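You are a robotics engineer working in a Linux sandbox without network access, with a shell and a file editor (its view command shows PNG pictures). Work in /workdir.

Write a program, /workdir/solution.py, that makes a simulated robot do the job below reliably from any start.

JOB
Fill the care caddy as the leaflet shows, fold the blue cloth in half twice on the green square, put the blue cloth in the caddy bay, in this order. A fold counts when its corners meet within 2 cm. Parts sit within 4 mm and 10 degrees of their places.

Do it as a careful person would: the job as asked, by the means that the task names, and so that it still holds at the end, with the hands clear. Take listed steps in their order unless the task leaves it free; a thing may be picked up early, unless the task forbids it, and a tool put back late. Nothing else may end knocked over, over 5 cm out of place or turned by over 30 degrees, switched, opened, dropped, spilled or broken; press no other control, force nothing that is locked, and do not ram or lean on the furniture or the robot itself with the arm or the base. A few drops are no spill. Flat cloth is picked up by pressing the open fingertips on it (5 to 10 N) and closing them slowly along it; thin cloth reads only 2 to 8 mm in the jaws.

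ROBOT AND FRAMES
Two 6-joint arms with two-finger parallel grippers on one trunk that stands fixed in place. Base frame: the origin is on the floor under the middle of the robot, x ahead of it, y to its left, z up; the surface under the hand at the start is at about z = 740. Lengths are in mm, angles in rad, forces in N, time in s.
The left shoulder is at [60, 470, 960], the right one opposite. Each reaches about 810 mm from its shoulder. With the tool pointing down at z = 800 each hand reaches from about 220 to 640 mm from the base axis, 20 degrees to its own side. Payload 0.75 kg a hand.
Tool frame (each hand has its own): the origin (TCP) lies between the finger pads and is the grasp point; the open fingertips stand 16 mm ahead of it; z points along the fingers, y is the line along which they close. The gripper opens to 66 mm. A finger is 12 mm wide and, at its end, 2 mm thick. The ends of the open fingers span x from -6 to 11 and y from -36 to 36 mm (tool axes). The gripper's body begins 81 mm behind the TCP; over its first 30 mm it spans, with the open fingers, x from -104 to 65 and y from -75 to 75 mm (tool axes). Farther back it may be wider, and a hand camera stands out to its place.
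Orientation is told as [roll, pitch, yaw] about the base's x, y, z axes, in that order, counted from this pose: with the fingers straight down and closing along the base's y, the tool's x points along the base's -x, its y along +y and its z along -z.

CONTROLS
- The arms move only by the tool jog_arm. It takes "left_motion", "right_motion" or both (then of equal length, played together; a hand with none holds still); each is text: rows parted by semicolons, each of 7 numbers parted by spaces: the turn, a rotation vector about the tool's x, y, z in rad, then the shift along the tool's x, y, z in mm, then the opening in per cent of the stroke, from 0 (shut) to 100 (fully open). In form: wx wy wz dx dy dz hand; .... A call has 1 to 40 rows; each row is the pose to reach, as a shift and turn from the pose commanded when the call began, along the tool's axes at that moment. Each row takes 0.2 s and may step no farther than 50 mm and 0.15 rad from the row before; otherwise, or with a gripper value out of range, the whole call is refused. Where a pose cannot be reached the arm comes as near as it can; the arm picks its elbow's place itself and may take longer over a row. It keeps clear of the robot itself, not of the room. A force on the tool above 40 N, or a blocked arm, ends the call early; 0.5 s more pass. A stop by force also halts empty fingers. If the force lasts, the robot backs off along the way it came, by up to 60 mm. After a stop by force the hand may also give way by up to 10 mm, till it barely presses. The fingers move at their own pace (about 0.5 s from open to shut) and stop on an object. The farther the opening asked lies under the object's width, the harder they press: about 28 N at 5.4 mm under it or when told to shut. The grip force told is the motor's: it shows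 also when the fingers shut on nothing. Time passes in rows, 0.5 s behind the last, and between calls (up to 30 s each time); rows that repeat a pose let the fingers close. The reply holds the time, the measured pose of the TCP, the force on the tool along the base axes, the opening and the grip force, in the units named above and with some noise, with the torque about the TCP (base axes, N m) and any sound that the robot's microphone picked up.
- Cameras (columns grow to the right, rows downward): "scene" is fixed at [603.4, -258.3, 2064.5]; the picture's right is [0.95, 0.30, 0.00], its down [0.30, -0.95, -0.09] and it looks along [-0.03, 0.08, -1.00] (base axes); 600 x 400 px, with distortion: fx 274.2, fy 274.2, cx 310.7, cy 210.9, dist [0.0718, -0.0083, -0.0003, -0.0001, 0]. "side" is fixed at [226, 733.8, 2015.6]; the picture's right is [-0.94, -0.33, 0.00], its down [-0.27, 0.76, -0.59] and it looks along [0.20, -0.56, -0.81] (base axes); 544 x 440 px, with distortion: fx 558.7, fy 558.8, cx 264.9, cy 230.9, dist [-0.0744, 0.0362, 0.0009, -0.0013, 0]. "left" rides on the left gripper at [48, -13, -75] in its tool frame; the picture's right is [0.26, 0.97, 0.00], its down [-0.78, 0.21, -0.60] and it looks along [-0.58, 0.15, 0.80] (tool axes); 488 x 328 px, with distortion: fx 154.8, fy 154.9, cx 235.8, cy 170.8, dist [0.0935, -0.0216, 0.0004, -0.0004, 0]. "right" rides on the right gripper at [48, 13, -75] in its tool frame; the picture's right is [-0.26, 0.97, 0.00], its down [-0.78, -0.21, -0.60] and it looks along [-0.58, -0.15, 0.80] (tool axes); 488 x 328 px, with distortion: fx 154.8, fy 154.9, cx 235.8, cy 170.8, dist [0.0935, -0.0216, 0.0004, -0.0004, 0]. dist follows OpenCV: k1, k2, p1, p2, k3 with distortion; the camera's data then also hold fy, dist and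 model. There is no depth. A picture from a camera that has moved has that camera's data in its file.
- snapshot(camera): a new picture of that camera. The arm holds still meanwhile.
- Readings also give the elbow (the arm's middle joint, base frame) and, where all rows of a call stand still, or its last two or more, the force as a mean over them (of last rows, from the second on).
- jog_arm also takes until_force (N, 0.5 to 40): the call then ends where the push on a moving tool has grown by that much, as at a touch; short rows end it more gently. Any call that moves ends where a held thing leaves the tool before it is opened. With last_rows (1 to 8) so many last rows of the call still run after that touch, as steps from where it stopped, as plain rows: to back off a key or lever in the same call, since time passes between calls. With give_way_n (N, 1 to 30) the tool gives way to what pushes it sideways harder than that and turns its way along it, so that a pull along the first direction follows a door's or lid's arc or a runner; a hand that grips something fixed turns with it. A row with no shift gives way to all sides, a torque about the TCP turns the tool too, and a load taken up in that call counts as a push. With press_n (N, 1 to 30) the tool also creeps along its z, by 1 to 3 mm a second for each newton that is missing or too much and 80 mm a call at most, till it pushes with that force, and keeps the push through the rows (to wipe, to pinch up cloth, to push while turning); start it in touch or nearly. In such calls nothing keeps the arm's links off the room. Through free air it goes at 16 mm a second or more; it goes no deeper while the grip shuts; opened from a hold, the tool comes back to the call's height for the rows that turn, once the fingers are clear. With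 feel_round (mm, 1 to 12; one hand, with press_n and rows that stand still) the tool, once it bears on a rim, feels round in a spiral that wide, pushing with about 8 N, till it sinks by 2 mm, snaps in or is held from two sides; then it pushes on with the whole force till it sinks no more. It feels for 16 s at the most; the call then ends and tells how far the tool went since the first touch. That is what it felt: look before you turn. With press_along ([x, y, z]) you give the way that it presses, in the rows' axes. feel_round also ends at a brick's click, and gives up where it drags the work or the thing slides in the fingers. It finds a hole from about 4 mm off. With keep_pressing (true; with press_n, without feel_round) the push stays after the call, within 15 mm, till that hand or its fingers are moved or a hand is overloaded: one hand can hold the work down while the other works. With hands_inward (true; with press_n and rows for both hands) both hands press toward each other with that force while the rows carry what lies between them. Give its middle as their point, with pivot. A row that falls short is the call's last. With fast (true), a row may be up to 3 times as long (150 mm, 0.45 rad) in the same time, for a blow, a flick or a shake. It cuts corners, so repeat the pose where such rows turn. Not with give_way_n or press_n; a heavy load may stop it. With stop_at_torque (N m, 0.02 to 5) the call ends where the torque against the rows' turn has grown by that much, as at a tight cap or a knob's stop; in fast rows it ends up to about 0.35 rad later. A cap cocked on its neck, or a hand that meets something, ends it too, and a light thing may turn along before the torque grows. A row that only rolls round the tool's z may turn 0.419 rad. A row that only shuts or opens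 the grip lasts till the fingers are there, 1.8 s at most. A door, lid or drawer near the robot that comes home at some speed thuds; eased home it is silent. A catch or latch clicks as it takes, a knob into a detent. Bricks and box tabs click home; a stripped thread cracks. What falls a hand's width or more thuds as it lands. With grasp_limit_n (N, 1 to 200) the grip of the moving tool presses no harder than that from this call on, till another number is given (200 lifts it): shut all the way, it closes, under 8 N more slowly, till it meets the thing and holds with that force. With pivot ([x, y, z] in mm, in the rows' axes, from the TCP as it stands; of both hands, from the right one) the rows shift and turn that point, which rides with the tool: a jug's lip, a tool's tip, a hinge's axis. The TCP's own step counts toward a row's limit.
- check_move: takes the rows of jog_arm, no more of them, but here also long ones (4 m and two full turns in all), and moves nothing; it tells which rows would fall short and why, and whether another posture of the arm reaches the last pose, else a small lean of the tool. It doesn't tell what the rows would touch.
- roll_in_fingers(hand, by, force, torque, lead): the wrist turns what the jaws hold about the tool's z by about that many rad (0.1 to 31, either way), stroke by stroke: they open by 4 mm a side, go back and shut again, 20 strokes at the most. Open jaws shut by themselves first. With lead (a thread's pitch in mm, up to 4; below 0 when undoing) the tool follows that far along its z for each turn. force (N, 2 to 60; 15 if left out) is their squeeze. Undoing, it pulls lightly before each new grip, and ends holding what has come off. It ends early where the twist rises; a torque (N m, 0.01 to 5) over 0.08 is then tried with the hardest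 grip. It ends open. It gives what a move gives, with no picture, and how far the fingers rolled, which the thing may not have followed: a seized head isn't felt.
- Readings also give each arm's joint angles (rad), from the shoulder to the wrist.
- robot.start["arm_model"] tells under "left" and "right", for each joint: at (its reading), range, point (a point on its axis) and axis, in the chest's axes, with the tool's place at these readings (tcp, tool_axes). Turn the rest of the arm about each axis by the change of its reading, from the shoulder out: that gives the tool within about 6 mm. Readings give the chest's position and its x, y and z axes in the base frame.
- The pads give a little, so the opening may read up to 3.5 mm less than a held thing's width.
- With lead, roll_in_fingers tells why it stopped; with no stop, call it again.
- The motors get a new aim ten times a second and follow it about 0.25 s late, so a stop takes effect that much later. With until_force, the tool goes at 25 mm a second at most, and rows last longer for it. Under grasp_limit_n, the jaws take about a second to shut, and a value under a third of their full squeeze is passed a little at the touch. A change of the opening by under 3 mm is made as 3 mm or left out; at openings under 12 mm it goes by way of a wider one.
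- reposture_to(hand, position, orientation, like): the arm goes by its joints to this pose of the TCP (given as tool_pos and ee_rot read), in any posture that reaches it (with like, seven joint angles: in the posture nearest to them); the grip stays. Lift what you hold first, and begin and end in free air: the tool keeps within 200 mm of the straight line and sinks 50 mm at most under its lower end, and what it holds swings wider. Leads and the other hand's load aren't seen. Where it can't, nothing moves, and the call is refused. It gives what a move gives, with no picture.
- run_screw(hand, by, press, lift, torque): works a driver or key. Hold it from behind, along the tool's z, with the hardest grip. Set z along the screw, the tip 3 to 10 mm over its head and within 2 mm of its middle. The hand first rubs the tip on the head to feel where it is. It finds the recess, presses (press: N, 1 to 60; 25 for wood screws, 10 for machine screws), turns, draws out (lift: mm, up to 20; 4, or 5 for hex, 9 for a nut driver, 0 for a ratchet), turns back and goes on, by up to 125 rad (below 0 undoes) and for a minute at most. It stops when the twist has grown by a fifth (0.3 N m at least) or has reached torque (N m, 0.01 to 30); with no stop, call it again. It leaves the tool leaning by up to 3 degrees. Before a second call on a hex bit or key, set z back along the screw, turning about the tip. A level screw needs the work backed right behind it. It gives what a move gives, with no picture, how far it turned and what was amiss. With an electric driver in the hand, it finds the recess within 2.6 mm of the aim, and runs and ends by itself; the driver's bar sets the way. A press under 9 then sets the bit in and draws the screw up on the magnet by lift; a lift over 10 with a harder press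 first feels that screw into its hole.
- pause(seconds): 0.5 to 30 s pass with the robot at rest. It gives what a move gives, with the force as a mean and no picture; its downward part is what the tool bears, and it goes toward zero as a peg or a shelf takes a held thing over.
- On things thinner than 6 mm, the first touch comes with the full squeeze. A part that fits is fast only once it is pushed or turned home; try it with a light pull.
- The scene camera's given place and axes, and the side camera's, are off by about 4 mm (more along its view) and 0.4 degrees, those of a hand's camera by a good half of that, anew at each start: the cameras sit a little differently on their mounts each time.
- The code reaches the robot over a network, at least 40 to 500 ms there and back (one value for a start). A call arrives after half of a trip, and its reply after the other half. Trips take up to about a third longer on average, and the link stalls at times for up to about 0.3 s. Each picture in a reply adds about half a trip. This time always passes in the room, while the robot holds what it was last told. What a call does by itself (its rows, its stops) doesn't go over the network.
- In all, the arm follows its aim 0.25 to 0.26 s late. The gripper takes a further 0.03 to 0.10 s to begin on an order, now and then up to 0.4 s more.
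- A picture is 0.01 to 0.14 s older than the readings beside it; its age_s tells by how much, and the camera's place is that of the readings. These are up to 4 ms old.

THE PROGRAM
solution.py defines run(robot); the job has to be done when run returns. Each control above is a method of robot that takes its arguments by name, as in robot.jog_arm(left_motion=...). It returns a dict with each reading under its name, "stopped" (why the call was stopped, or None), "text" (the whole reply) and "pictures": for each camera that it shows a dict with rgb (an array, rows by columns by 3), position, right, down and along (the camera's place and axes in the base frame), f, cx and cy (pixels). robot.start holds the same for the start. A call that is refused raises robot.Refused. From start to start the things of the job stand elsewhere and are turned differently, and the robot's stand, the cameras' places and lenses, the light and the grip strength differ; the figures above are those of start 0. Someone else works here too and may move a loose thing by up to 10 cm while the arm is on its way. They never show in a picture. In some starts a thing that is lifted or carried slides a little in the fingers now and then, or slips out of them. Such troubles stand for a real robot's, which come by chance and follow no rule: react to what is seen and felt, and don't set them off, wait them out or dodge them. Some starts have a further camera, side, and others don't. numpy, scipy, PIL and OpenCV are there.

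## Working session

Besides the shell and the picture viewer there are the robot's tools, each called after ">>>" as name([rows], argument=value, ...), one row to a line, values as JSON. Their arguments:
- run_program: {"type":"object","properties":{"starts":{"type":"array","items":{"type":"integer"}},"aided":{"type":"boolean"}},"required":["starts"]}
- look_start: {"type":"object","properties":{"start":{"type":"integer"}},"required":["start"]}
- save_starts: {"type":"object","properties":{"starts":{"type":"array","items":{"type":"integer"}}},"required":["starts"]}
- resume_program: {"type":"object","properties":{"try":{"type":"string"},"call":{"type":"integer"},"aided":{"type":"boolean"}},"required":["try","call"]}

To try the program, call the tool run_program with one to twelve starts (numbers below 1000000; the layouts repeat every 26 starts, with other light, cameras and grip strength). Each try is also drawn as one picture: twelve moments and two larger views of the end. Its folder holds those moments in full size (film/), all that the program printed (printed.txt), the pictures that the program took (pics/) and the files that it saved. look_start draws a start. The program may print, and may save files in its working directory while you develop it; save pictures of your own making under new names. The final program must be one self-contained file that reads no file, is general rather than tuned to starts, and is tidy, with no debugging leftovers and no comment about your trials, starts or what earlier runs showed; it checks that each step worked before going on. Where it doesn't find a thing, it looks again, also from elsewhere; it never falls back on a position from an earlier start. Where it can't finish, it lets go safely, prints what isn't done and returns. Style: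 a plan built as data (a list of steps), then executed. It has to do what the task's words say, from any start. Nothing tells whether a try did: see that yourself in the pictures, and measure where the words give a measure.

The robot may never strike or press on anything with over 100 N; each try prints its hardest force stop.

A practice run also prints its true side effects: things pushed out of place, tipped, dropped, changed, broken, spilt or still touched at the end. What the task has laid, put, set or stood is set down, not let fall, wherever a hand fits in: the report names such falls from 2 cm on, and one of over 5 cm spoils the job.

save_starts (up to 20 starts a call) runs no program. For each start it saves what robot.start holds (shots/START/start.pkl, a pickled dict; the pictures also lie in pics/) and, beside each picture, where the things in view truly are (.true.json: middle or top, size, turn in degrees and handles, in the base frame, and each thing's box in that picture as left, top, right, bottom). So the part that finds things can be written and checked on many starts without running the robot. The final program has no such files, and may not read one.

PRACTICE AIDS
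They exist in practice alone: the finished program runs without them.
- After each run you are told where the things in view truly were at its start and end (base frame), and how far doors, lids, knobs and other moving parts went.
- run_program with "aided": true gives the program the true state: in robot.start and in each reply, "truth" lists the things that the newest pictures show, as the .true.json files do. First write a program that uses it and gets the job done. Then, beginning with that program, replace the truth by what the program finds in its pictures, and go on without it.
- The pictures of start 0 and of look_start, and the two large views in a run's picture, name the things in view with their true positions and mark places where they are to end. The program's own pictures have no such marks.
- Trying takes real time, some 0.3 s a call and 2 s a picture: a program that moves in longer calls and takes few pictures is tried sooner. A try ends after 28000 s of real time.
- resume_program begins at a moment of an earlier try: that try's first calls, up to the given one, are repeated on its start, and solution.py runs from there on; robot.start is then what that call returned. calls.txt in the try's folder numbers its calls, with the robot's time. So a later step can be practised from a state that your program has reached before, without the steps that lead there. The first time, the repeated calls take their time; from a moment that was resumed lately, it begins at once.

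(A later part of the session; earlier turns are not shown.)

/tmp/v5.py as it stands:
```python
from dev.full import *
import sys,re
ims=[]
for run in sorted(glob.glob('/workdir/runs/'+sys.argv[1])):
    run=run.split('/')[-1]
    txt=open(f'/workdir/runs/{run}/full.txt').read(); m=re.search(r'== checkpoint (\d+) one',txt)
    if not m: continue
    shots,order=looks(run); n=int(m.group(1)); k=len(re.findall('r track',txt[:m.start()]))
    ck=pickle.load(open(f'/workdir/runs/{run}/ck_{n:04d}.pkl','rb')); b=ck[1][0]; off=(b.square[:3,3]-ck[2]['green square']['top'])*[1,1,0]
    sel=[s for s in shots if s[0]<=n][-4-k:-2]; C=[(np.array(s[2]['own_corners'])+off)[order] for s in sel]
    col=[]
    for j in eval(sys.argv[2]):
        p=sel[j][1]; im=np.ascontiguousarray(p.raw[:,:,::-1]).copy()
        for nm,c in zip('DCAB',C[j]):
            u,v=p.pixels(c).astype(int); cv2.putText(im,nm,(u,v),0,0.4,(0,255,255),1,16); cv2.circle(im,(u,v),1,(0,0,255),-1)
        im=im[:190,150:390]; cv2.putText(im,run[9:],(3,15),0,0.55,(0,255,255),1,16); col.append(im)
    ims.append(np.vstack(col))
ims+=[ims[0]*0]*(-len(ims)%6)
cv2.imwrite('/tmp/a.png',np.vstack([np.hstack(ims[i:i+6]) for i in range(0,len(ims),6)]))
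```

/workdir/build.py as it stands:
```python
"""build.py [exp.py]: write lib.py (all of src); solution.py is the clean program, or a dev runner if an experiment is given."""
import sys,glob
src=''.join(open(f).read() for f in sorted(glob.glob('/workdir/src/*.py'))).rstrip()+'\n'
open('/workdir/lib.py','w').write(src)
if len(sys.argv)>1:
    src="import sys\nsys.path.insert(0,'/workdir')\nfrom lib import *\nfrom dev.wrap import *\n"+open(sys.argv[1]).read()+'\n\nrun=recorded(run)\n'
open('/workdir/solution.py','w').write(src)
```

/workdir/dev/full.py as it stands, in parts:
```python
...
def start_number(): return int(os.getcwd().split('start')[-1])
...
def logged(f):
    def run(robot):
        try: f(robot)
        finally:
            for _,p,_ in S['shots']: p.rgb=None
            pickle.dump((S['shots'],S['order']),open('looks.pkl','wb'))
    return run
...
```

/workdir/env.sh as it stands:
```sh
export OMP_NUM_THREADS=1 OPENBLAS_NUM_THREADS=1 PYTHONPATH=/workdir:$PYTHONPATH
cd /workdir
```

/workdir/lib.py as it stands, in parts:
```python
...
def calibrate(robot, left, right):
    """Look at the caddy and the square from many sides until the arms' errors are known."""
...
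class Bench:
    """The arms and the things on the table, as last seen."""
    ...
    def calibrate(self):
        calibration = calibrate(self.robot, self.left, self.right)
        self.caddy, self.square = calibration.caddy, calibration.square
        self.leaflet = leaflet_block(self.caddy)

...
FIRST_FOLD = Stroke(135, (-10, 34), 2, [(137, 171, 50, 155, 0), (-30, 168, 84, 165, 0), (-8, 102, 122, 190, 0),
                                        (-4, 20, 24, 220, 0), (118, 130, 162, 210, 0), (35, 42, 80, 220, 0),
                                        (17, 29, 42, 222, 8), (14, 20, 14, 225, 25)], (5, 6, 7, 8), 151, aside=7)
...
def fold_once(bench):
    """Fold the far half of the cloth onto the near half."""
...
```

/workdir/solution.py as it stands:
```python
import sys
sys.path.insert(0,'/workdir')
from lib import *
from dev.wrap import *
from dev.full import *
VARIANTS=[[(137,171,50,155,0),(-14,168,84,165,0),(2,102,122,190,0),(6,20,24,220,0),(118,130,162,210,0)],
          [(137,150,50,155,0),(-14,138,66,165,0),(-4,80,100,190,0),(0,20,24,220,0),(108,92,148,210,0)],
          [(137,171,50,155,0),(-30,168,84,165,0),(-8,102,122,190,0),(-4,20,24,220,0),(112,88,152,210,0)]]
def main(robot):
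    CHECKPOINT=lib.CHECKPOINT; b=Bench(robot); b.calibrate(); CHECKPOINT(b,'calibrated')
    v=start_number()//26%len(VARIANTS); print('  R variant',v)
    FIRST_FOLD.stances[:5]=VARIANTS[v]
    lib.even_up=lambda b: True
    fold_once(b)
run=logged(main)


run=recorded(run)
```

>>> run_program(starts=[551,553,554,570,577,579,580,596,603,605,606,622], aided=true)

```text
start 551: the program ran to its end; ended at 220 s after 83 calls; force stops 0; side effects: none; picture: runs/111_start551/film.png
truly, at the start (base frame, mm): grease tub middle [310.0, 216.0, 764.0], turned 100.0 degrees; oil bottle middle [394.0, -87.0, 785.0], turned 147.0 degrees; red nozzle brush middle [308.0, -87.0, 793.0], turned -75.0 degrees; yellow nozzle brush middle [391.0, -194.0, 793.0], turned -64.0 degrees; purple nozzle brush middle [361.0, 33.0, 793.0], turned -57.0 degrees; grease tub lid middle [294.0, 75.0, 746.0], turned 90.0 degrees; oil bottle cap middle [338.0, -228.0, 749.0], turned 133.0 degrees; blue cloth middle [576.0, -182.0, 741.0], its own corners [[425.0, -46.0, 751.0], [438.0, -324.0, 741.0], [720.0, -314.0, 741.0], [704.0, -33.0, 743.0]], 100% lying open; green square top [577.0, -565.0, 740.0], turned 90.0 degrees; caddy bay top [512.0, 50.0, 744.0], turned 90.0 degrees; care caddy middle [512.0, 105.0, 750.0], turned -90.0 degrees
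truly, at the end (base frame, mm): grease tub middle [310.0, 216.0, 764.0], turned 100.0 degrees; oil bottle middle [394.0, -87.0, 785.0], turned 147.0 degrees; red nozzle brush middle [308.0, -87.0, 793.0], turned -75.0 degrees; yellow nozzle brush middle [391.0, -194.0, 793.0], turned -64.0 degrees; purple nozzle brush middle [361.0, 33.0, 793.0], turned -57.0 degrees; grease tub lid middle [294.0, 75.0, 746.0], turned 90.0 degrees; oil bottle cap middle [338.0, -228.0, 749.0], turned 133.0 degrees; blue cloth middle [406.0, -466.0, 746.0], its own corners [[354.0, -312.0, 741.0], [339.0, -589.0, 741.0], [335.0, -601.0, 742.0], [364.0, -326.0, 743.0]], 51% lying open; green square top [577.0, -565.0, 740.0], turned 90.0 degrees; caddy bay top [512.0, 50.0, 744.0], turned 90.0 degrees; folded orange t-shirt middle [498.0, -1029.0, 749.0], turned -91.0 degrees; care caddy middle [512.0, 105.0, 750.0], turned -90.0 degrees; folded orange t-shirt middle [481.0, -1034.0, 769.0], turned -89.0 degrees
truly, parts that move: white spares box right front ear turns from 90 (shut) to 0 (open) degrees: -0 at the start, -0 to -0 on the way, -0 at the end

start 553: the program ran to its end; ended at 228 s after 91 calls; force stops 0; side effects: none; picture: runs/111_start553/film.png
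truly, at the start (base frame, mm): grease tub middle [356.0, 228.0, 764.0], turned 39.0 degrees; oil bottle middle [407.0, 61.0, 785.0], turned 23.0 degrees; red nozzle brush middle [393.0, -102.0, 793.0], turned -92.0 degrees; yellow nozzle brush middle [428.0, -225.0, 793.0], turned -94.0 degrees; purple nozzle brush middle [388.0, -36.0, 793.0], turned -79.0 degrees; grease tub lid middle [385.0, 130.0, 746.0], turned -162.0 degrees; oil bottle cap middle [409.0, -152.0, 749.0], turned 113.0 degrees; blue cloth middle [618.0, -195.0, 741.0], its own corners [[468.0, -53.0, 741.0], [476.0, -334.0, 741.0], [759.0, -331.0, 741.0], [752.0, -50.0, 743.0]], 100% lying open; green square top [627.0, -565.0, 740.0], turned 90.0 degrees; caddy bay top [562.0, 50.0, 744.0], turned 90.0 degrees; care caddy middle [562.0, 105.0, 750.0], turned -90.0 degrees
truly, at the end (base frame, mm): grease tub middle [356.0, 228.0, 764.0], turned 39.0 degrees; oil bottle middle [407.0, 61.0, 785.0], turned 23.0 degrees; red nozzle brush middle [393.0, -102.0, 793.0], turned -92.0 degrees; yellow nozzle brush middle [428.0, -225.0, 793.0], turned -94.0 degrees; purple nozzle brush middle [388.0, -36.0, 793.0], turned -79.0 degrees; grease tub lid middle [385.0, 130.0, 746.0], turned -162.0 degrees; oil bottle cap middle [409.0, -152.0, 749.0], turned 113.0 degrees; blue cloth middle [408.0, -493.0, 746.0], its own corners [[360.0, -338.0, 741.0], [341.0, -617.0, 741.0], [331.0, -625.0, 742.0], [365.0, -348.0, 743.0]], 51% lying open; green square top [627.0, -565.0, 740.0], turned 90.0 degrees; caddy bay top [562.0, 50.0, 744.0], turned 90.0 degrees; seal tin middle [522.0, 668.0, 750.0], turned -78.0 degrees; fuse carton middle [612.0, 663.0, 750.0], turned -96.0 degrees; folded orange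 t-shirt middle [548.0, -1029.0, 749.0], turned -91.0 degrees; white spares box right front ear middle [529.0, 771.0, 741.0], turned to -0.0 degrees (shut 90.0, open 0.0); folded orange t-shirt middle [531.0, -1034.0, 769.0], turned -89.0 degrees
truly, parts that move: white spares box right front ear turns from 90 (shut) to 0 (open) degrees: -0 at the start, -0 to -0 on the way, -0 at the end

start 554: the program ran to its end; ended at 220 s after 82 calls; force stops 0; side effects: none; picture: runs/111_start554/film.png
truly, at the start (base frame, mm): grease tub middle [379.0, 282.0, 764.0], turned 115.0 degrees; oil bottle middle [372.0, -158.0, 785.0], turned 141.0 degrees; red nozzle brush middle [346.0, 0.0, 793.0], turned -84.0 degrees; yellow nozzle brush middle [412.0, -78.0, 793.0], turned -108.0 degrees; purple nozzle brush middle [459.0, -55.0, 793.0], turned -61.0 degrees; grease tub lid middle [375.0, 120.0, 746.0], turned 73.0 degrees; oil bottle cap middle [383.0, 200.0, 749.0], turned 123.0 degrees; blue cloth middle [621.0, -150.0, 741.0], its own corners [[481.0, 1.0, 741.0], [470.0, -280.0, 741.0], [753.0, -296.0, 741.0], [764.0, -15.0, 743.0]], 100% lying open; green square top [627.0, -515.0, 740.0], turned 90.0 degrees; caddy bay top [562.0, 100.0, 744.0], turned 90.0 degrees; care caddy middle [562.0, 155.0, 750.0], turned -90.0 degrees
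truly, at the end (base frame, mm): grease tub middle [379.0, 282.0, 764.0], turned 115.0 degrees; oil bottle middle [372.0, -158.0, 785.0], turned 141.0 degrees; red nozzle brush middle [346.0, 0.0, 793.0], turned -84.0 degrees; yellow nozzle brush middle [412.0, -78.0, 793.0], turned -108.0 degrees; purple nozzle brush middle [459.0, -55.0, 793.0], turned -61.0 degrees; grease tub lid middle [375.0, 120.0, 746.0], turned 73.0 degrees; oil bottle cap middle [383.0, 200.0, 749.0], turned 123.0 degrees; blue cloth middle [414.0, -483.0, 745.0], its own corners [[354.0, -330.0, 741.0], [343.0, -611.0, 741.0], [346.0, -619.0, 742.0], [365.0, -341.0, 743.0]], 50% lying open; green square top [627.0, -515.0, 740.0], turned 90.0 degrees; caddy bay top [562.0, 100.0, 744.0], turned 90.0 degrees; folded orange t-shirt middle [548.0, -979.0, 749.0], turned -91.0 degrees; folded orange t-shirt middle [531.0, -984.0, 769.0], turned -89.0 degrees; care caddy middle [562.0, 155.0, 750.0], turned -90.0 degrees; fuse carton middle [612.0, 713.0, 750.0], turned -96.0 degrees

start 570: the program ran to its end; ended at 210 s after 80 calls; force stops 0; side effects: none; picture: runs/111_start570/film.png
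truly, at the start (base frame, mm): grease tub middle [373.0, 199.0, 764.0], turned 75.0 degrees; oil bottle middle [365.0, 24.0, 785.0], turned -178.0 degrees; red nozzle brush middle [331.0, -69.0, 793.0], turned -57.0 degrees; yellow nozzle brush middle [345.0, -159.0, 793.0], turned -97.0 degrees; purple nozzle brush middle [284.0, -88.0, 793.0], turned -58.0 degrees; grease tub lid middle [318.0, 100.0, 746.0], turned 104.0 degrees; oil bottle cap middle [329.0, -208.0, 749.0], turned 140.0 degrees; blue cloth middle [506.0, -219.0, 741.0], its own corners [[357.0, -76.0, 741.0], [363.0, -357.0, 741.0], [646.0, -356.0, 741.0], [641.0, -76.0, 743.0]], 100% lying open; green square top [577.0, -565.0, 740.0], turned 90.0 degrees; caddy bay top [512.0, 50.0, 744.0], turned 90.0 degrees; care caddy middle [512.0, 105.0, 750.0], turned -90.0 degrees; caddy leaflet middle [747.0, 32.0, 873.0], turned -91.0 degrees
truly, at the end (base frame, mm): grease tub middle [373.0, 199.0, 764.0], turned 75.0 degrees; oil bottle middle [365.0, 24.0, 785.0], turned -178.0 degrees; red nozzle brush middle [331.0, -69.0, 793.0], turned -57.0 degrees; yellow nozzle brush middle [345.0, -159.0, 793.0], turned -97.0 degrees; purple nozzle brush middle [284.0, -88.0, 793.0], turned -58.0 degrees; grease tub lid middle [318.0, 100.0, 746.0], turned 104.0 degrees; oil bottle cap middle [329.0, -205.0, 749.0], turned 98.0 degrees; blue cloth middle [396.0, -443.0, 743.0], its own corners [[319.0, -302.0, 741.0], [331.0, -582.0, 741.0], [335.0, -584.0, 742.0], [332.0, -306.0, 743.0]], 54% lying open; green square top [577.0, -565.0, 740.0], turned 90.0 degrees; caddy bay top [512.0, 50.0, 744.0], turned 90.0 degrees; fuse carton middle [562.0, 663.0, 750.0], turned -96.0 degrees; filter cartridge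 middle [652.0, 668.0, 750.0], turned -90.0 degrees; folded orange t-shirt middle [498.0, -1029.0, 749.0], turned -91.0 degrees; care caddy middle [512.0, 105.0, 750.0], turned -90.0 degrees; folded orange t-shirt middle [481.0, -1034.0, 769.0], turned -89.0 degrees
truly, parts that move: white spares box right front ear turns from 90 (shut) to 0 (open) degrees: -0 at the start, -0 to -0 on the way, -0 at the end

start 577: the program ran to its end; ended at 218 s after 84 calls; force stops 0; side effects: none; picture: runs/111_start577/film.png
truly, at the start (base frame, mm): grease tub middle [309.0, 216.0, 764.0], turned 100.0 degrees; oil bottle middle [394.0, -87.0, 785.0], turned 147.0 degrees; red nozzle brush middle [308.0, -86.0, 793.0], turned -75.0 degrees; yellow nozzle brush middle [391.0, -194.0, 793.0], turned -64.0 degrees; purple nozzle brush middle [361.0, 33.0, 793.0], turned -57.0 degrees; grease tub lid middle [294.0, 75.0, 746.0], turned 90.0 degrees; oil bottle cap middle [338.0, -228.0, 749.0], turned 133.0 degrees; blue cloth middle [576.0, -181.0, 741.0], its own corners [[425.0, -46.0, 751.0], [438.0, -324.0, 741.0], [721.0, -313.0, 741.0], [704.0, -33.0, 743.0]], 100% lying open; green square top [577.0, -565.0, 740.0], turned 90.0 degrees; caddy bay top [512.0, 50.0, 744.0], turned 90.0 degrees; care caddy middle [512.0, 105.0, 750.0], turned -90.0 degrees
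truly, at the end (base frame, mm): grease tub middle [309.0, 216.0, 764.0], turned 100.0 degrees; oil bottle middle [394.0, -87.0, 785.0], turned 147.0 degrees; red nozzle brush middle [308.0, -86.0, 793.0], turned -75.0 degrees; yellow nozzle brush middle [391.0, -194.0, 793.0], turned -64.0 degrees; purple nozzle brush middle [361.0, 33.0, 793.0], turned -57.0 degrees; grease tub lid middle [294.0, 75.0, 746.0], turned 90.0 degrees; oil bottle cap middle [338.0, -228.0, 749.0], turned 133.0 degrees; blue cloth middle [409.0, -459.0, 745.0], its own corners [[339.0, -312.0, 741.0], [347.0, -593.0, 741.0], [349.0, -596.0, 742.0], [357.0, -320.0, 743.0]], 51% lying open; green square top [577.0, -565.0, 740.0], turned 90.0 degrees; caddy bay top [512.0, 50.0, 744.0], turned 90.0 degrees; seal tin middle [472.0, 668.0, 750.0], turned -78.0 degrees; fuse carton middle [562.0, 663.0, 750.0], turned -96.0 degrees; folded orange t-shirt middle [498.0, -1029.0, 749.0], turned -91.0 degrees; folded orange t-shirt middle [481.0, -1034.0, 769.0], turned -89.0 degrees; filter cartridge middle [652.0, 668.0, 750.0], turned -90.0 degrees; care caddy middle [512.0, 105.0, 750.0], turned -90.0 degrees
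truly, parts that move: white spares box right front ear turns from 90 (shut) to 0 (open) degrees: -0 at the start, -0 to -0 on the way, -0 at the end

start 579: the program ran to its end; ended at 224 s after 91 calls; force stops 0; side effects: none; picture: runs/111_start579/film.png
truly, at the start (base frame, mm): grease tub middle [356.0, 228.0, 764.0], turned 39.0 degrees; oil bottle middle [407.0, 60.0, 785.0], turned 23.0 degrees; red nozzle brush middle [392.0, -102.0, 793.0], turned -92.0 degrees; yellow nozzle brush middle [427.0, -226.0, 793.0], turned -94.0 degrees; purple nozzle brush middle [388.0, -36.0, 793.0], turned -79.0 degrees; grease tub lid middle [385.0, 130.0, 746.0], turned -162.0 degrees; oil bottle cap middle [409.0, -152.0, 749.0], turned 113.0 degrees; blue cloth middle [618.0, -195.0, 741.0], its own corners [[468.0, -53.0, 741.0], [476.0, -334.0, 741.0], [759.0, -332.0, 741.0], [752.0, -51.0, 743.0]], 100% lying open; green square top [627.0, -565.0, 740.0], turned 90.0 degrees; caddy bay top [562.0, 50.0, 744.0], turned 90.0 degrees; care caddy middle [562.0, 105.0, 750.0], turned -90.0 degrees
truly, at the end (base frame, mm): grease tub middle [356.0, 228.0, 764.0], turned 39.0 degrees; oil bottle middle [407.0, 60.0, 785.0], turned 23.0 degrees; red nozzle brush middle [392.0, -102.0, 793.0], turned -92.0 degrees; yellow nozzle brush middle [427.0, -226.0, 793.0], turned -94.0 degrees; purple nozzle brush middle [388.0, -36.0, 793.0], turned -79.0 degrees; grease tub lid middle [385.0, 130.0, 746.0], turned -162.0 degrees; oil bottle cap middle [409.0, -152.0, 749.0], turned 113.0 degrees; blue cloth middle [414.0, -487.0, 743.0], its own corners [[351.0, -340.0, 741.0], [347.0, -619.0, 741.0], [345.0, -628.0, 742.0], [348.0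, -350.0, 742.0]], 54% lying open; green square top [627.0, -565.0, 740.0], turned 90.0 degrees; caddy bay top [562.0, 50.0, 744.0], turned 90.0 degrees; seal tin middle [522.0, 667.0, 750.0], turned -78.0 degrees; fuse carton middle [612.0, 663.0, 750.0], turned -96.0 degrees; folded orange t-shirt middle [548.0, -1029.0, 749.0], turned -91.0 degrees; folded orange t-shirt middle [531.0, -1034.0, 769.0], turned -89.0 degrees; white spares box right front ear middle [530.0, 770.0, 741.0], turned to -0.0 degrees (shut 90.0, open 0.0)
truly, parts that move: white spares box right front ear turns from 90 (shut) to 0 (open) degrees: -0 at the start, -0 to -0 on the way, -0 at the end

start 580: the program ran to its end; ended at 200 s after 82 calls; force stops 0; side effects: none; picture: runs/111_start580/film.png
truly, at the start (base frame, mm): grease tub middle [379.0, 282.0, 764.0], turned 115.0 degrees; oil bottle middle [372.0, -158.0, 785.0], turned 141.0 degrees; red nozzle brush middle [346.0, 0.0, 793.0], turned -84.0 degrees; yellow nozzle brush middle [412.0, -78.0, 793.0], turned -108.0 degrees; purple nozzle brush middle [459.0, -55.0, 793.0], turned -61.0 degrees; grease tub lid middle [375.0, 120.0, 746.0], turned 73.0 degrees; oil bottle cap middle [383.0, 200.0, 749.0], turned 123.0 degrees; blue cloth middle [621.0, -150.0, 741.0], its own corners [[481.0, 1.0, 741.0], [470.0, -280.0, 741.0], [753.0, -296.0, 741.0], [764.0, -15.0, 743.0]], 100% lying open; green square top [627.0, -515.0, 740.0], turned 90.0 degrees; caddy bay top [562.0, 100.0, 744.0], turned 90.0 degrees; care caddy middle [562.0, 155.0, 750.0], turned -90.0 degrees
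truly, at the end (base frame, mm): grease tub middle [379.0, 282.0, 764.0], turned 115.0 degrees; oil bottle middle [372.0, -158.0, 785.0], turned 141.0 degrees; red nozzle brush middle [346.0, 0.0, 793.0], turned -84.0 degrees; yellow nozzle brush middle [412.0, -78.0, 793.0], turned -108.0 degrees; purple nozzle brush middle [459.0, -55.0, 793.0], turned -61.0 degrees; grease tub lid middle [375.0, 120.0, 746.0], turned 73.0 degrees; oil bottle cap middle [383.0, 200.0, 749.0], turned 123.0 degrees; blue cloth middle [409.0, -454.0, 742.0], its own corners [[318.0, -317.0, 741.0], [347.0, -596.0, 741.0], [368.0, -599.0, 741.0], [338.0, -325.0, 743.0]], 55% lying open; green square top [627.0, -515.0, 740.0], turned 90.0 degrees; caddy bay top [562.0, 100.0, 744.0], turned 90.0 degrees; seal tin middle [522.0, 717.0, 750.0], turned -78.0 degrees; folded orange t-shirt middle [548.0, -979.0, 749.0], turned -91.0 degrees; folded orange t-shirt middle [531.0, -984.0, 769.0], turned -89.0 degrees; care caddy middle [562.0, 155.0, 750.0], turned -90.0 degrees; fuse carton middle [612.0, 713.0, 750.0], turned -96.0 degrees

start 596: the program ran to its end; ended at 200 s after 82 calls; force stops 0; side effects: none; picture: runs/111_start596/film.png
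truly, at the start (base frame, mm): grease tub middle [373.0, 199.0, 764.0], turned 75.0 degrees; oil bottle middle [365.0, 24.0, 785.0], turned -178.0 degrees; red nozzle brush middle [331.0, -69.0, 793.0], turned -57.0 degrees; yellow nozzle brush middle [345.0, -159.0, 793.0], turned -97.0 degrees; purple nozzle brush middle [284.0, -88.0, 793.0], turned -58.0 degrees; grease tub lid middle [318.0, 100.0, 746.0], turned 104.0 degrees; oil bottle cap middle [329.0, -208.0, 749.0], turned 140.0 degrees; blue cloth middle [506.0, -219.0, 741.0], its own corners [[357.0, -76.0, 741.0], [363.0, -357.0, 741.0], [646.0, -356.0, 741.0], [641.0, -76.0, 743.0]], 100% lying open; green square top [577.0, -565.0, 740.0], turned 90.0 degrees; caddy bay top [512.0, 50.0, 744.0], turned 90.0 degrees; care caddy middle [512.0, 105.0, 750.0], turned -90.0 degrees; caddy leaflet middle [747.0, 32.0, 873.0], turned -91.0 degrees
truly, at the end (base frame, mm): grease tub middle [373.0, 199.0, 764.0], turned 75.0 degrees; oil bottle middle [365.0, 24.0, 785.0], turned -178.0 degrees; red nozzle brush middle [331.0, -69.0, 793.0], turned -57.0 degrees; yellow nozzle brush middle [345.0, -159.0, 793.0], turned -97.0 degrees; purple nozzle brush middle [284.0, -88.0, 793.0], turned -58.0 degrees; grease tub lid middle [318.0, 100.0, 746.0], turned 104.0 degrees; oil bottle cap middle [329.0, -205.0, 749.0], turned 98.0 degrees; blue cloth middle [392.0, -447.0, 743.0], its own corners [[310.0, -310.0, 741.0], [334.0, -589.0, 741.0], [338.0, -590.0, 742.0], [321.0, -311.0, 743.0]], 53% lying open; green square top [577.0, -565.0, 740.0], turned 90.0 degrees; caddy bay top [512.0, 50.0, 744.0], turned 90.0 degrees; seal tin middle [472.0, 668.0, 750.0], turned -78.0 degrees; fuse carton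 middle [562.0, 663.0, 750.0], turned -96.0 degrees; white spares box right front ear middle [479.0, 771.0, 741.0], turned to -0.0 degrees (shut 90.0, open 0.0); folded orange t-shirt middle [498.0, -1029.0, 749.0], turned -91.0 degrees; folded orange t-shirt middle [481.0, -1034.0, 769.0], turned -89.0 degrees; care caddy middle [512.0, 105.0, 750.0], turned -90.0 degrees
truly, parts that move: white spares box right front ear turns from 90 (shut) to 0 (open) degrees: -0 at the start, -0 to -0 on the way, -0 at the end

start 603: the program ran to its end; ended at 229 s after 97 calls; force stops 0; side effects: none; picture: runs/111_start603/film.png
truly, at the start (base frame, mm): grease tub middle [309.0, 216.0, 764.0], turned 100.0 degrees; oil bottle middle [394.0, -87.0, 785.0], turned 147.0 degrees; red nozzle brush middle [308.0, -86.0, 793.0], turned -75.0 degrees; yellow nozzle brush middle [391.0, -194.0, 793.0], turned -64.0 degrees; purple nozzle brush middle [361.0, 33.0, 793.0], turned -57.0 degrees; grease tub lid middle [294.0, 75.0, 746.0], turned 90.0 degrees; oil bottle cap middle [338.0, -228.0, 749.0], turned 133.0 degrees; blue cloth middle [576.0, -181.0, 741.0], its own corners [[425.0, -46.0, 751.0], [438.0, -324.0, 741.0], [721.0, -313.0, 741.0], [704.0, -33.0, 743.0]], 100% lying open; green square top [577.0, -565.0, 740.0], turned 90.0 degrees; caddy bay top [512.0, 50.0, 744.0], turned 90.0 degrees; care caddy middle [512.0, 105.0, 750.0], turned -90.0 degrees
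truly, at the end (base frame, mm): grease tub middle [309.0, 216.0, 764.0], turned 100.0 degrees; oil bottle middle [394.0, -87.0, 785.0], turned 147.0 degrees; red nozzle brush middle [308.0, -86.0, 793.0], turned -75.0 degrees; yellow nozzle brush middle [391.0, -194.0, 793.0], turned -64.0 degrees; purple nozzle brush middle [361.0, 33.0, 793.0], turned -57.0 degrees; grease tub lid middle [294.0, 75.0, 746.0], turned 90.0 degrees; oil bottle cap middle [338.0, -228.0, 749.0], turned 133.0 degrees; blue cloth middle [406.0, -459.0, 743.0], its own corners [[328.0, -319.0, 741.0], [346.0, -600.0, 741.0], [346.0, -598.0, 743.0], [339.0, -321.0, 743.0]], 53% lying open; green square top [577.0, -565.0, 740.0], turned 90.0 degrees; caddy bay top [512.0, 50.0, 744.0], turned 90.0 degrees; seal tin middle [472.0, 668.0, 750.0], turned -78.0 degrees; fuse carton middle [562.0, 663.0, 750.0], turned -96.0 degrees; folded orange t-shirt middle [498.0, -1029.0, 749.0], turned -91.0 degrees; folded orange t-shirt middle [481.0, -1034.0, 769.0], turned -89.0 degrees; filter cartridge middle [652.0, 668.0, 750.0], turned -90.0 degrees; care caddy middle [512.0, 105.0, 750.0], turned -90.0 degrees
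truly, parts that move: white spares box right front ear turns from 90 (shut) to 0 (open) degrees: -0 at the start, -0 to -0 on the way, -0 at the end

start 605: the program ran to its end; ended at 269 s after 91 calls; force stops 0; side effects: none; picture: runs/111_start605/film.png
truly, at the start (base frame, mm): grease tub middle [356.0, 228.0, 764.0], turned 39.0 degrees; oil bottle middle [407.0, 60.0, 785.0], turned 23.0 degrees; red nozzle brush middle [392.0, -102.0, 793.0], turned -92.0 degrees; yellow nozzle brush middle [427.0, -226.0, 793.0], turned -94.0 degrees; purple nozzle brush middle [388.0, -36.0, 793.0], turned -79.0 degrees; grease tub lid middle [385.0, 130.0, 746.0], turned -162.0 degrees; oil bottle cap middle [409.0, -152.0, 749.0], turned 113.0 degrees; blue cloth middle [618.0, -195.0, 741.0], its own corners [[468.0, -53.0, 741.0], [476.0, -334.0, 741.0], [759.0, -332.0, 741.0], [752.0, -51.0, 743.0]], 100% lying open; green square top [627.0, -565.0, 740.0], turned 90.0 degrees; caddy bay top [562.0, 50.0, 744.0], turned 90.0 degrees; care caddy middle [562.0, 105.0, 750.0], turned -90.0 degrees
truly, at the end (base frame, mm): grease tub middle [356.0, 228.0, 764.0], turned 39.0 degrees; oil bottle middle [407.0, 60.0, 785.0], turned 23.0 degrees; red nozzle brush middle [392.0, -102.0, 793.0], turned -92.0 degrees; yellow nozzle brush middle [427.0, -226.0, 793.0], turned -94.0 degrees; purple nozzle brush middle [388.0, -36.0, 793.0], turned -79.0 degrees; grease tub lid middle [385.0, 130.0, 746.0], turned -162.0 degrees; oil bottle cap middle [409.0, -152.0, 749.0], turned 113.0 degrees; blue cloth middle [413.0, -486.0, 743.0], its own corners [[345.0, -340.0, 741.0], [346.0, -622.0, 741.0], [346.0, -623.0, 743.0], [347.0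, -348.0, 743.0]], 54% lying open; green square top [627.0, -565.0, 740.0], turned 90.0 degrees; caddy bay top [562.0, 50.0, 744.0], turned 90.0 degrees; seal tin middle [522.0, 667.0, 750.0], turned -78.0 degrees; fuse carton middle [612.0, 663.0, 750.0], turned -96.0 degrees; folded orange t-shirt middle [548.0, -1029.0, 749.0], turned -91.0 degrees; folded orange t-shirt middle [531.0, -1034.0, 769.0], turned -89.0 degrees; white spares box right front ear middle [530.0, 770.0, 741.0], turned to -0.0 degrees (shut 90.0, open 0.0)
truly, parts that move: white spares box right front ear turns from 90 (shut) to 0 (open) degrees: -0 at the start, -0 to -0 on the way, -0 at the end

start 606: the program ran to its end; ended at 217 s after 80 calls; force stops 0; side effects: none; picture: runs/111_start606/film.png
truly, at the start (base frame, mm): grease tub middle [379.0, 282.0, 764.0], turned 115.0 degrees; oil bottle middle [372.0, -158.0, 785.0], turned 141.0 degrees; red nozzle brush middle [346.0, 0.0, 793.0], turned -84.0 degrees; yellow nozzle brush middle [412.0, -78.0, 793.0], turned -108.0 degrees; purple nozzle brush middle [459.0, -55.0, 793.0], turned -61.0 degrees; grease tub lid middle [375.0, 120.0, 746.0], turned 73.0 degrees; oil bottle cap middle [383.0, 200.0, 749.0], turned 123.0 degrees; blue cloth middle [621.0, -150.0, 741.0], its own corners [[481.0, 1.0, 741.0], [470.0, -280.0, 741.0], [753.0, -296.0, 741.0], [764.0, -15.0, 743.0]], 100% lying open; green square top [627.0, -515.0, 740.0], turned 90.0 degrees; caddy bay top [562.0, 100.0, 744.0], turned 90.0 degrees; care caddy middle [562.0, 155.0, 750.0], turned -90.0 degrees
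truly, at the end (base frame, mm): grease tub middle [379.0, 282.0, 764.0], turned 115.0 degrees; oil bottle middle [372.0, -158.0, 785.0], turned 141.0 degrees; red nozzle brush middle [346.0, 0.0, 793.0], turned -84.0 degrees; yellow nozzle brush middle [412.0, -78.0, 793.0], turned -108.0 degrees; purple nozzle brush middle [459.0, -55.0, 793.0], turned -61.0 degrees; grease tub lid middle [375.0, 120.0, 746.0], turned 73.0 degrees; oil bottle cap middle [383.0, 200.0, 749.0], turned 123.0 degrees; blue cloth middle [418.0, -479.0, 745.0], its own corners [[359.0, -330.0, 741.0], [348.0, -612.0, 741.0], [348.0, -612.0, 743.0], [358.0, -341.0, 742.0]], 50% lying open; green square top [627.0, -515.0, 740.0], turned 90.0 degrees; caddy bay top [562.0, 100.0, 744.0], turned 90.0 degrees; folded orange t-shirt middle [548.0, -979.0, 749.0], turned -91.0 degrees; folded orange t-shirt middle [531.0, -984.0, 769.0], turned -89.0 degrees; care caddy middle [562.0, 155.0, 750.0], turned -90.0 degrees

start 622: the program ran to its end; ended at 204 s after 84 calls; force stops 0; side effects: none; picture: runs/111_start622/film.png
truly, at the start (base frame, mm): grease tub middle [373.0, 199.0, 764.0], turned 75.0 degrees; oil bottle middle [365.0, 24.0, 785.0], turned -178.0 degrees; red nozzle brush middle [331.0, -69.0, 793.0], turned -57.0 degrees; yellow nozzle brush middle [345.0, -159.0, 793.0], turned -97.0 degrees; purple nozzle brush middle [284.0, -88.0, 793.0], turned -58.0 degrees; grease tub lid middle [318.0, 100.0, 746.0], turned 104.0 degrees; oil bottle cap middle [329.0, -208.0, 749.0], turned 140.0 degrees; blue cloth middle [506.0, -219.0, 741.0], its own corners [[357.0, -76.0, 741.0], [363.0, -357.0, 741.0], [646.0, -356.0, 741.0], [641.0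, -76.0, 743.0]], 100% lying open; green square top [577.0, -565.0, 740.0], turned 90.0 degrees; caddy bay top [512.0, 50.0, 744.0], turned 90.0 degrees; care caddy middle [512.0, 105.0, 750.0], turned -90.0 degrees
truly, at the end (base frame, mm): grease tub middle [373.0, 199.0, 764.0], turned 75.0 degrees; oil bottle middle [365.0, 24.0, 785.0], turned -178.0 degrees; red nozzle brush middle [331.0, -69.0, 793.0], turned -57.0 degrees; yellow nozzle brush middle [345.0, -159.0, 793.0], turned -97.0 degrees; purple nozzle brush middle [284.0, -88.0, 793.0], turned -58.0 degrees; grease tub lid middle [318.0, 100.0, 746.0], turned 104.0 degrees; oil bottle cap middle [329.0, -208.0, 749.0], turned 140.0 degrees; blue cloth middle [393.0, -449.0, 742.0], its own corners [[299.0, -319.0, 741.0], [344.0, -597.0, 741.0], [343.0, -589.0, 743.0], [320.0, -315.0, 742.0]], 54% lying open; green square top [577.0, -565.0, 740.0], turned 90.0 degrees; caddy bay top [512.0, 50.0, 744.0], turned 90.0 degrees; seal tin middle [472.0, 667.0, 750.0], turned -78.0 degrees; fuse carton middle [562.0, 663.0, 750.0], turned -96.0 degrees; folded orange t-shirt middle [498.0, -1029.0, 749.0], turned -91.0 degrees; folded orange t-shirt middle [481.0, -1034.0, 769.0], turned -89.0 degrees; filter cartridge middle [652.0, 668.0, 750.0], turned -90.0 degrees; care caddy middle [512.0, 105.0, 750.0], turned -90.0 degrees
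truly, parts that move: white spares box right front ear turns from 90 (shut) to 0 (open) degrees: -0 at the start, -0 to -0 on the way, -0 at the end
```

```bash
cd /workdir && . ./env.sh && python -m dev.first '111_*' | cut -c1-220; python /tmp/v5.py '111_*' '(1,2)'
```

```text
0 551 tip [5,2] D [10,5] B5 [2,-25,0] D end [-3,2] A [11,13] B [-3,-12] seen [8,14] [1,-7] top 45 yaw -3
0 553 tip [0,-1] D [17,8] B5 [-1,-24,1] D end [0,2] A [6,10] B [-9,-9] seen [5,10] [-12,2] top 38 yaw -4
0 554 tip [9,6] D [9,10] B5 [13,-26,0] D end [-7,3] A [11,11] B [3,-8] seen [10,13] [-1,3] top 36 yaw -2
0 570 tip [2,2] D [12,7] B5 [7,-15,0] D end [-18,11] A [13,5] B [4,-2] seen [12,2] [4,0] top 18 yaw 2
1 577 tip [-2,1] D [8,8] B5 [2,-4,2] D end [-7,2] A [18,9] B [2,-3] seen [18,9] [2,1] top 42 yaw 2
1 579 tip [5,4] D [10,7] B5 [2,-18,4] D end [-3,2] A [-3,10] B [-2,-9] seen [-3,11] [0,-9] top 18 yaw -1
1 580 tip [14,4] D [0,10] B5 [24,-9,3] D end [-32,20] A [19,10] B [21,-5] seen [20,9] [23,-4] top 21 yaw 6
1 596 tip [3,-4] D [4,7] B5 [4,-2,1] D end [-17,8] A [11,2] B [4,-1] seen [11,1] [5,0] top 18 yaw 5
2 603 tip [11,-3] D [10,6] B5 [1,4,2] D end [-18,1] A [11,3] B [0,2] seen [10,4] [-1,2] top 18 yaw 4
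2 605 tip [8,-5] D [11,7] B5 [0,2,2] D end [-10,0] A [2,8] B [0,-1] seen [1,10] [1,1] top 19 yaw 0
2 606 tip [14,4] D [9,12] B5 [0,1,2] D end [0,1] A [-1,11] B [0,0] seen [-2,12] [1,1] top 27 yaw -2
2 622 tip [8,-3] D [11,8] B5 [1,10,2] D end [-37,-3] A [21,-1] B [0,8] seen [18,0] [2,6] top 18 yaw 9
```

View /tmp/a.png

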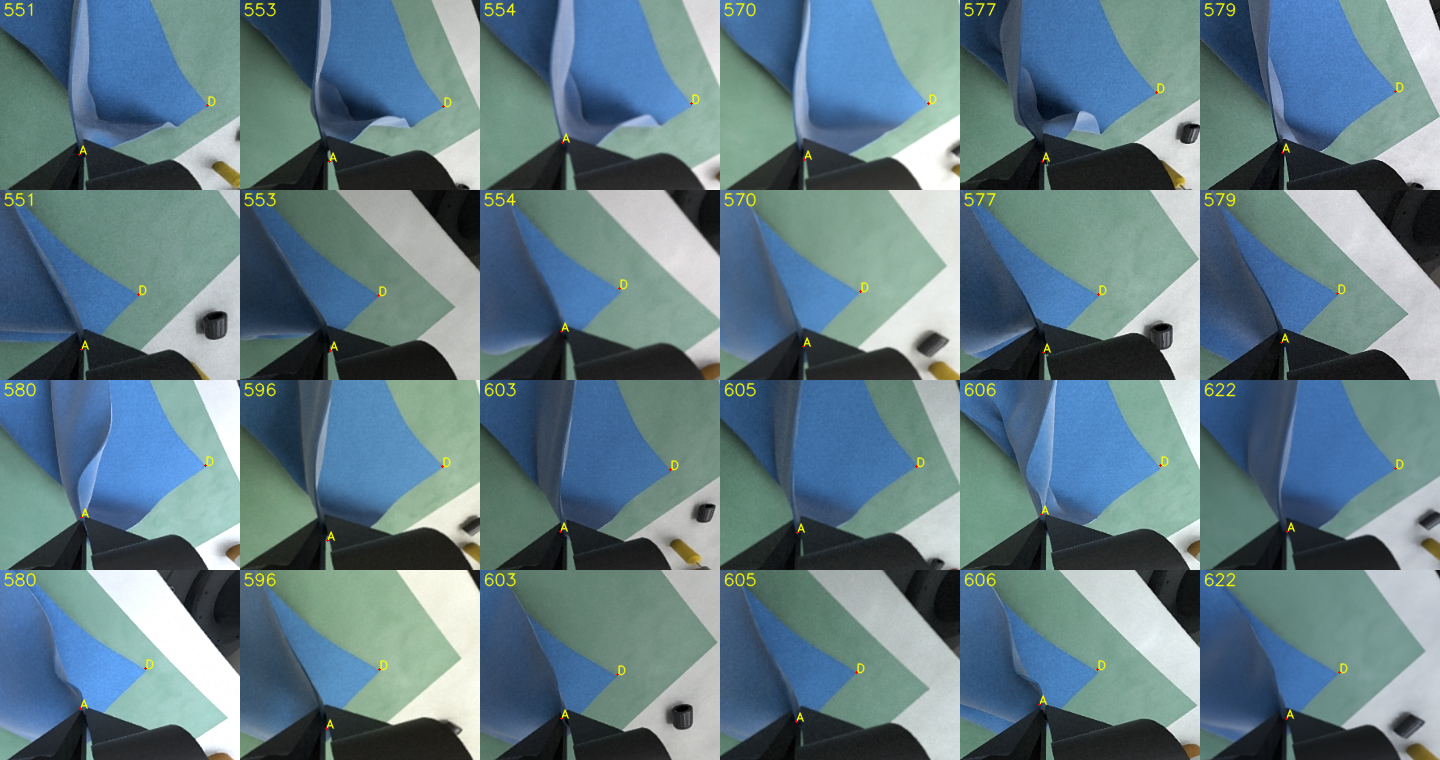

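```bash
cd /workdir && . ./env.sh && cat > exp/c5.py <<'EOF'
from dev.full import *
VARIANTS=[(100,84,152,210,0),(88,78,150,210,0),(102,72,136,210,0)]
def main(robot):
    CHECKPOINT=lib.CHECKPOINT; b=Bench(robot); b.calibrate(); CHECKPOINT(b,'calibrated')
    v=start_number()//26%len(VARIANTS); print('  R variant',v)
    FIRST_FOLD.stances[4]=VARIANTS[v]
    lib.even_up=lambda b: True
    fold_once(b)
run=logged(main)
EOF
python build.py exp/c5.py; python -c "print([26*k+l for k in (24,25,26) for l in (5,7,8,24)])"
```

```text
[629, 631, 632, 648, 655, 657, 658, 674, 681, 683, 684, 700]
```

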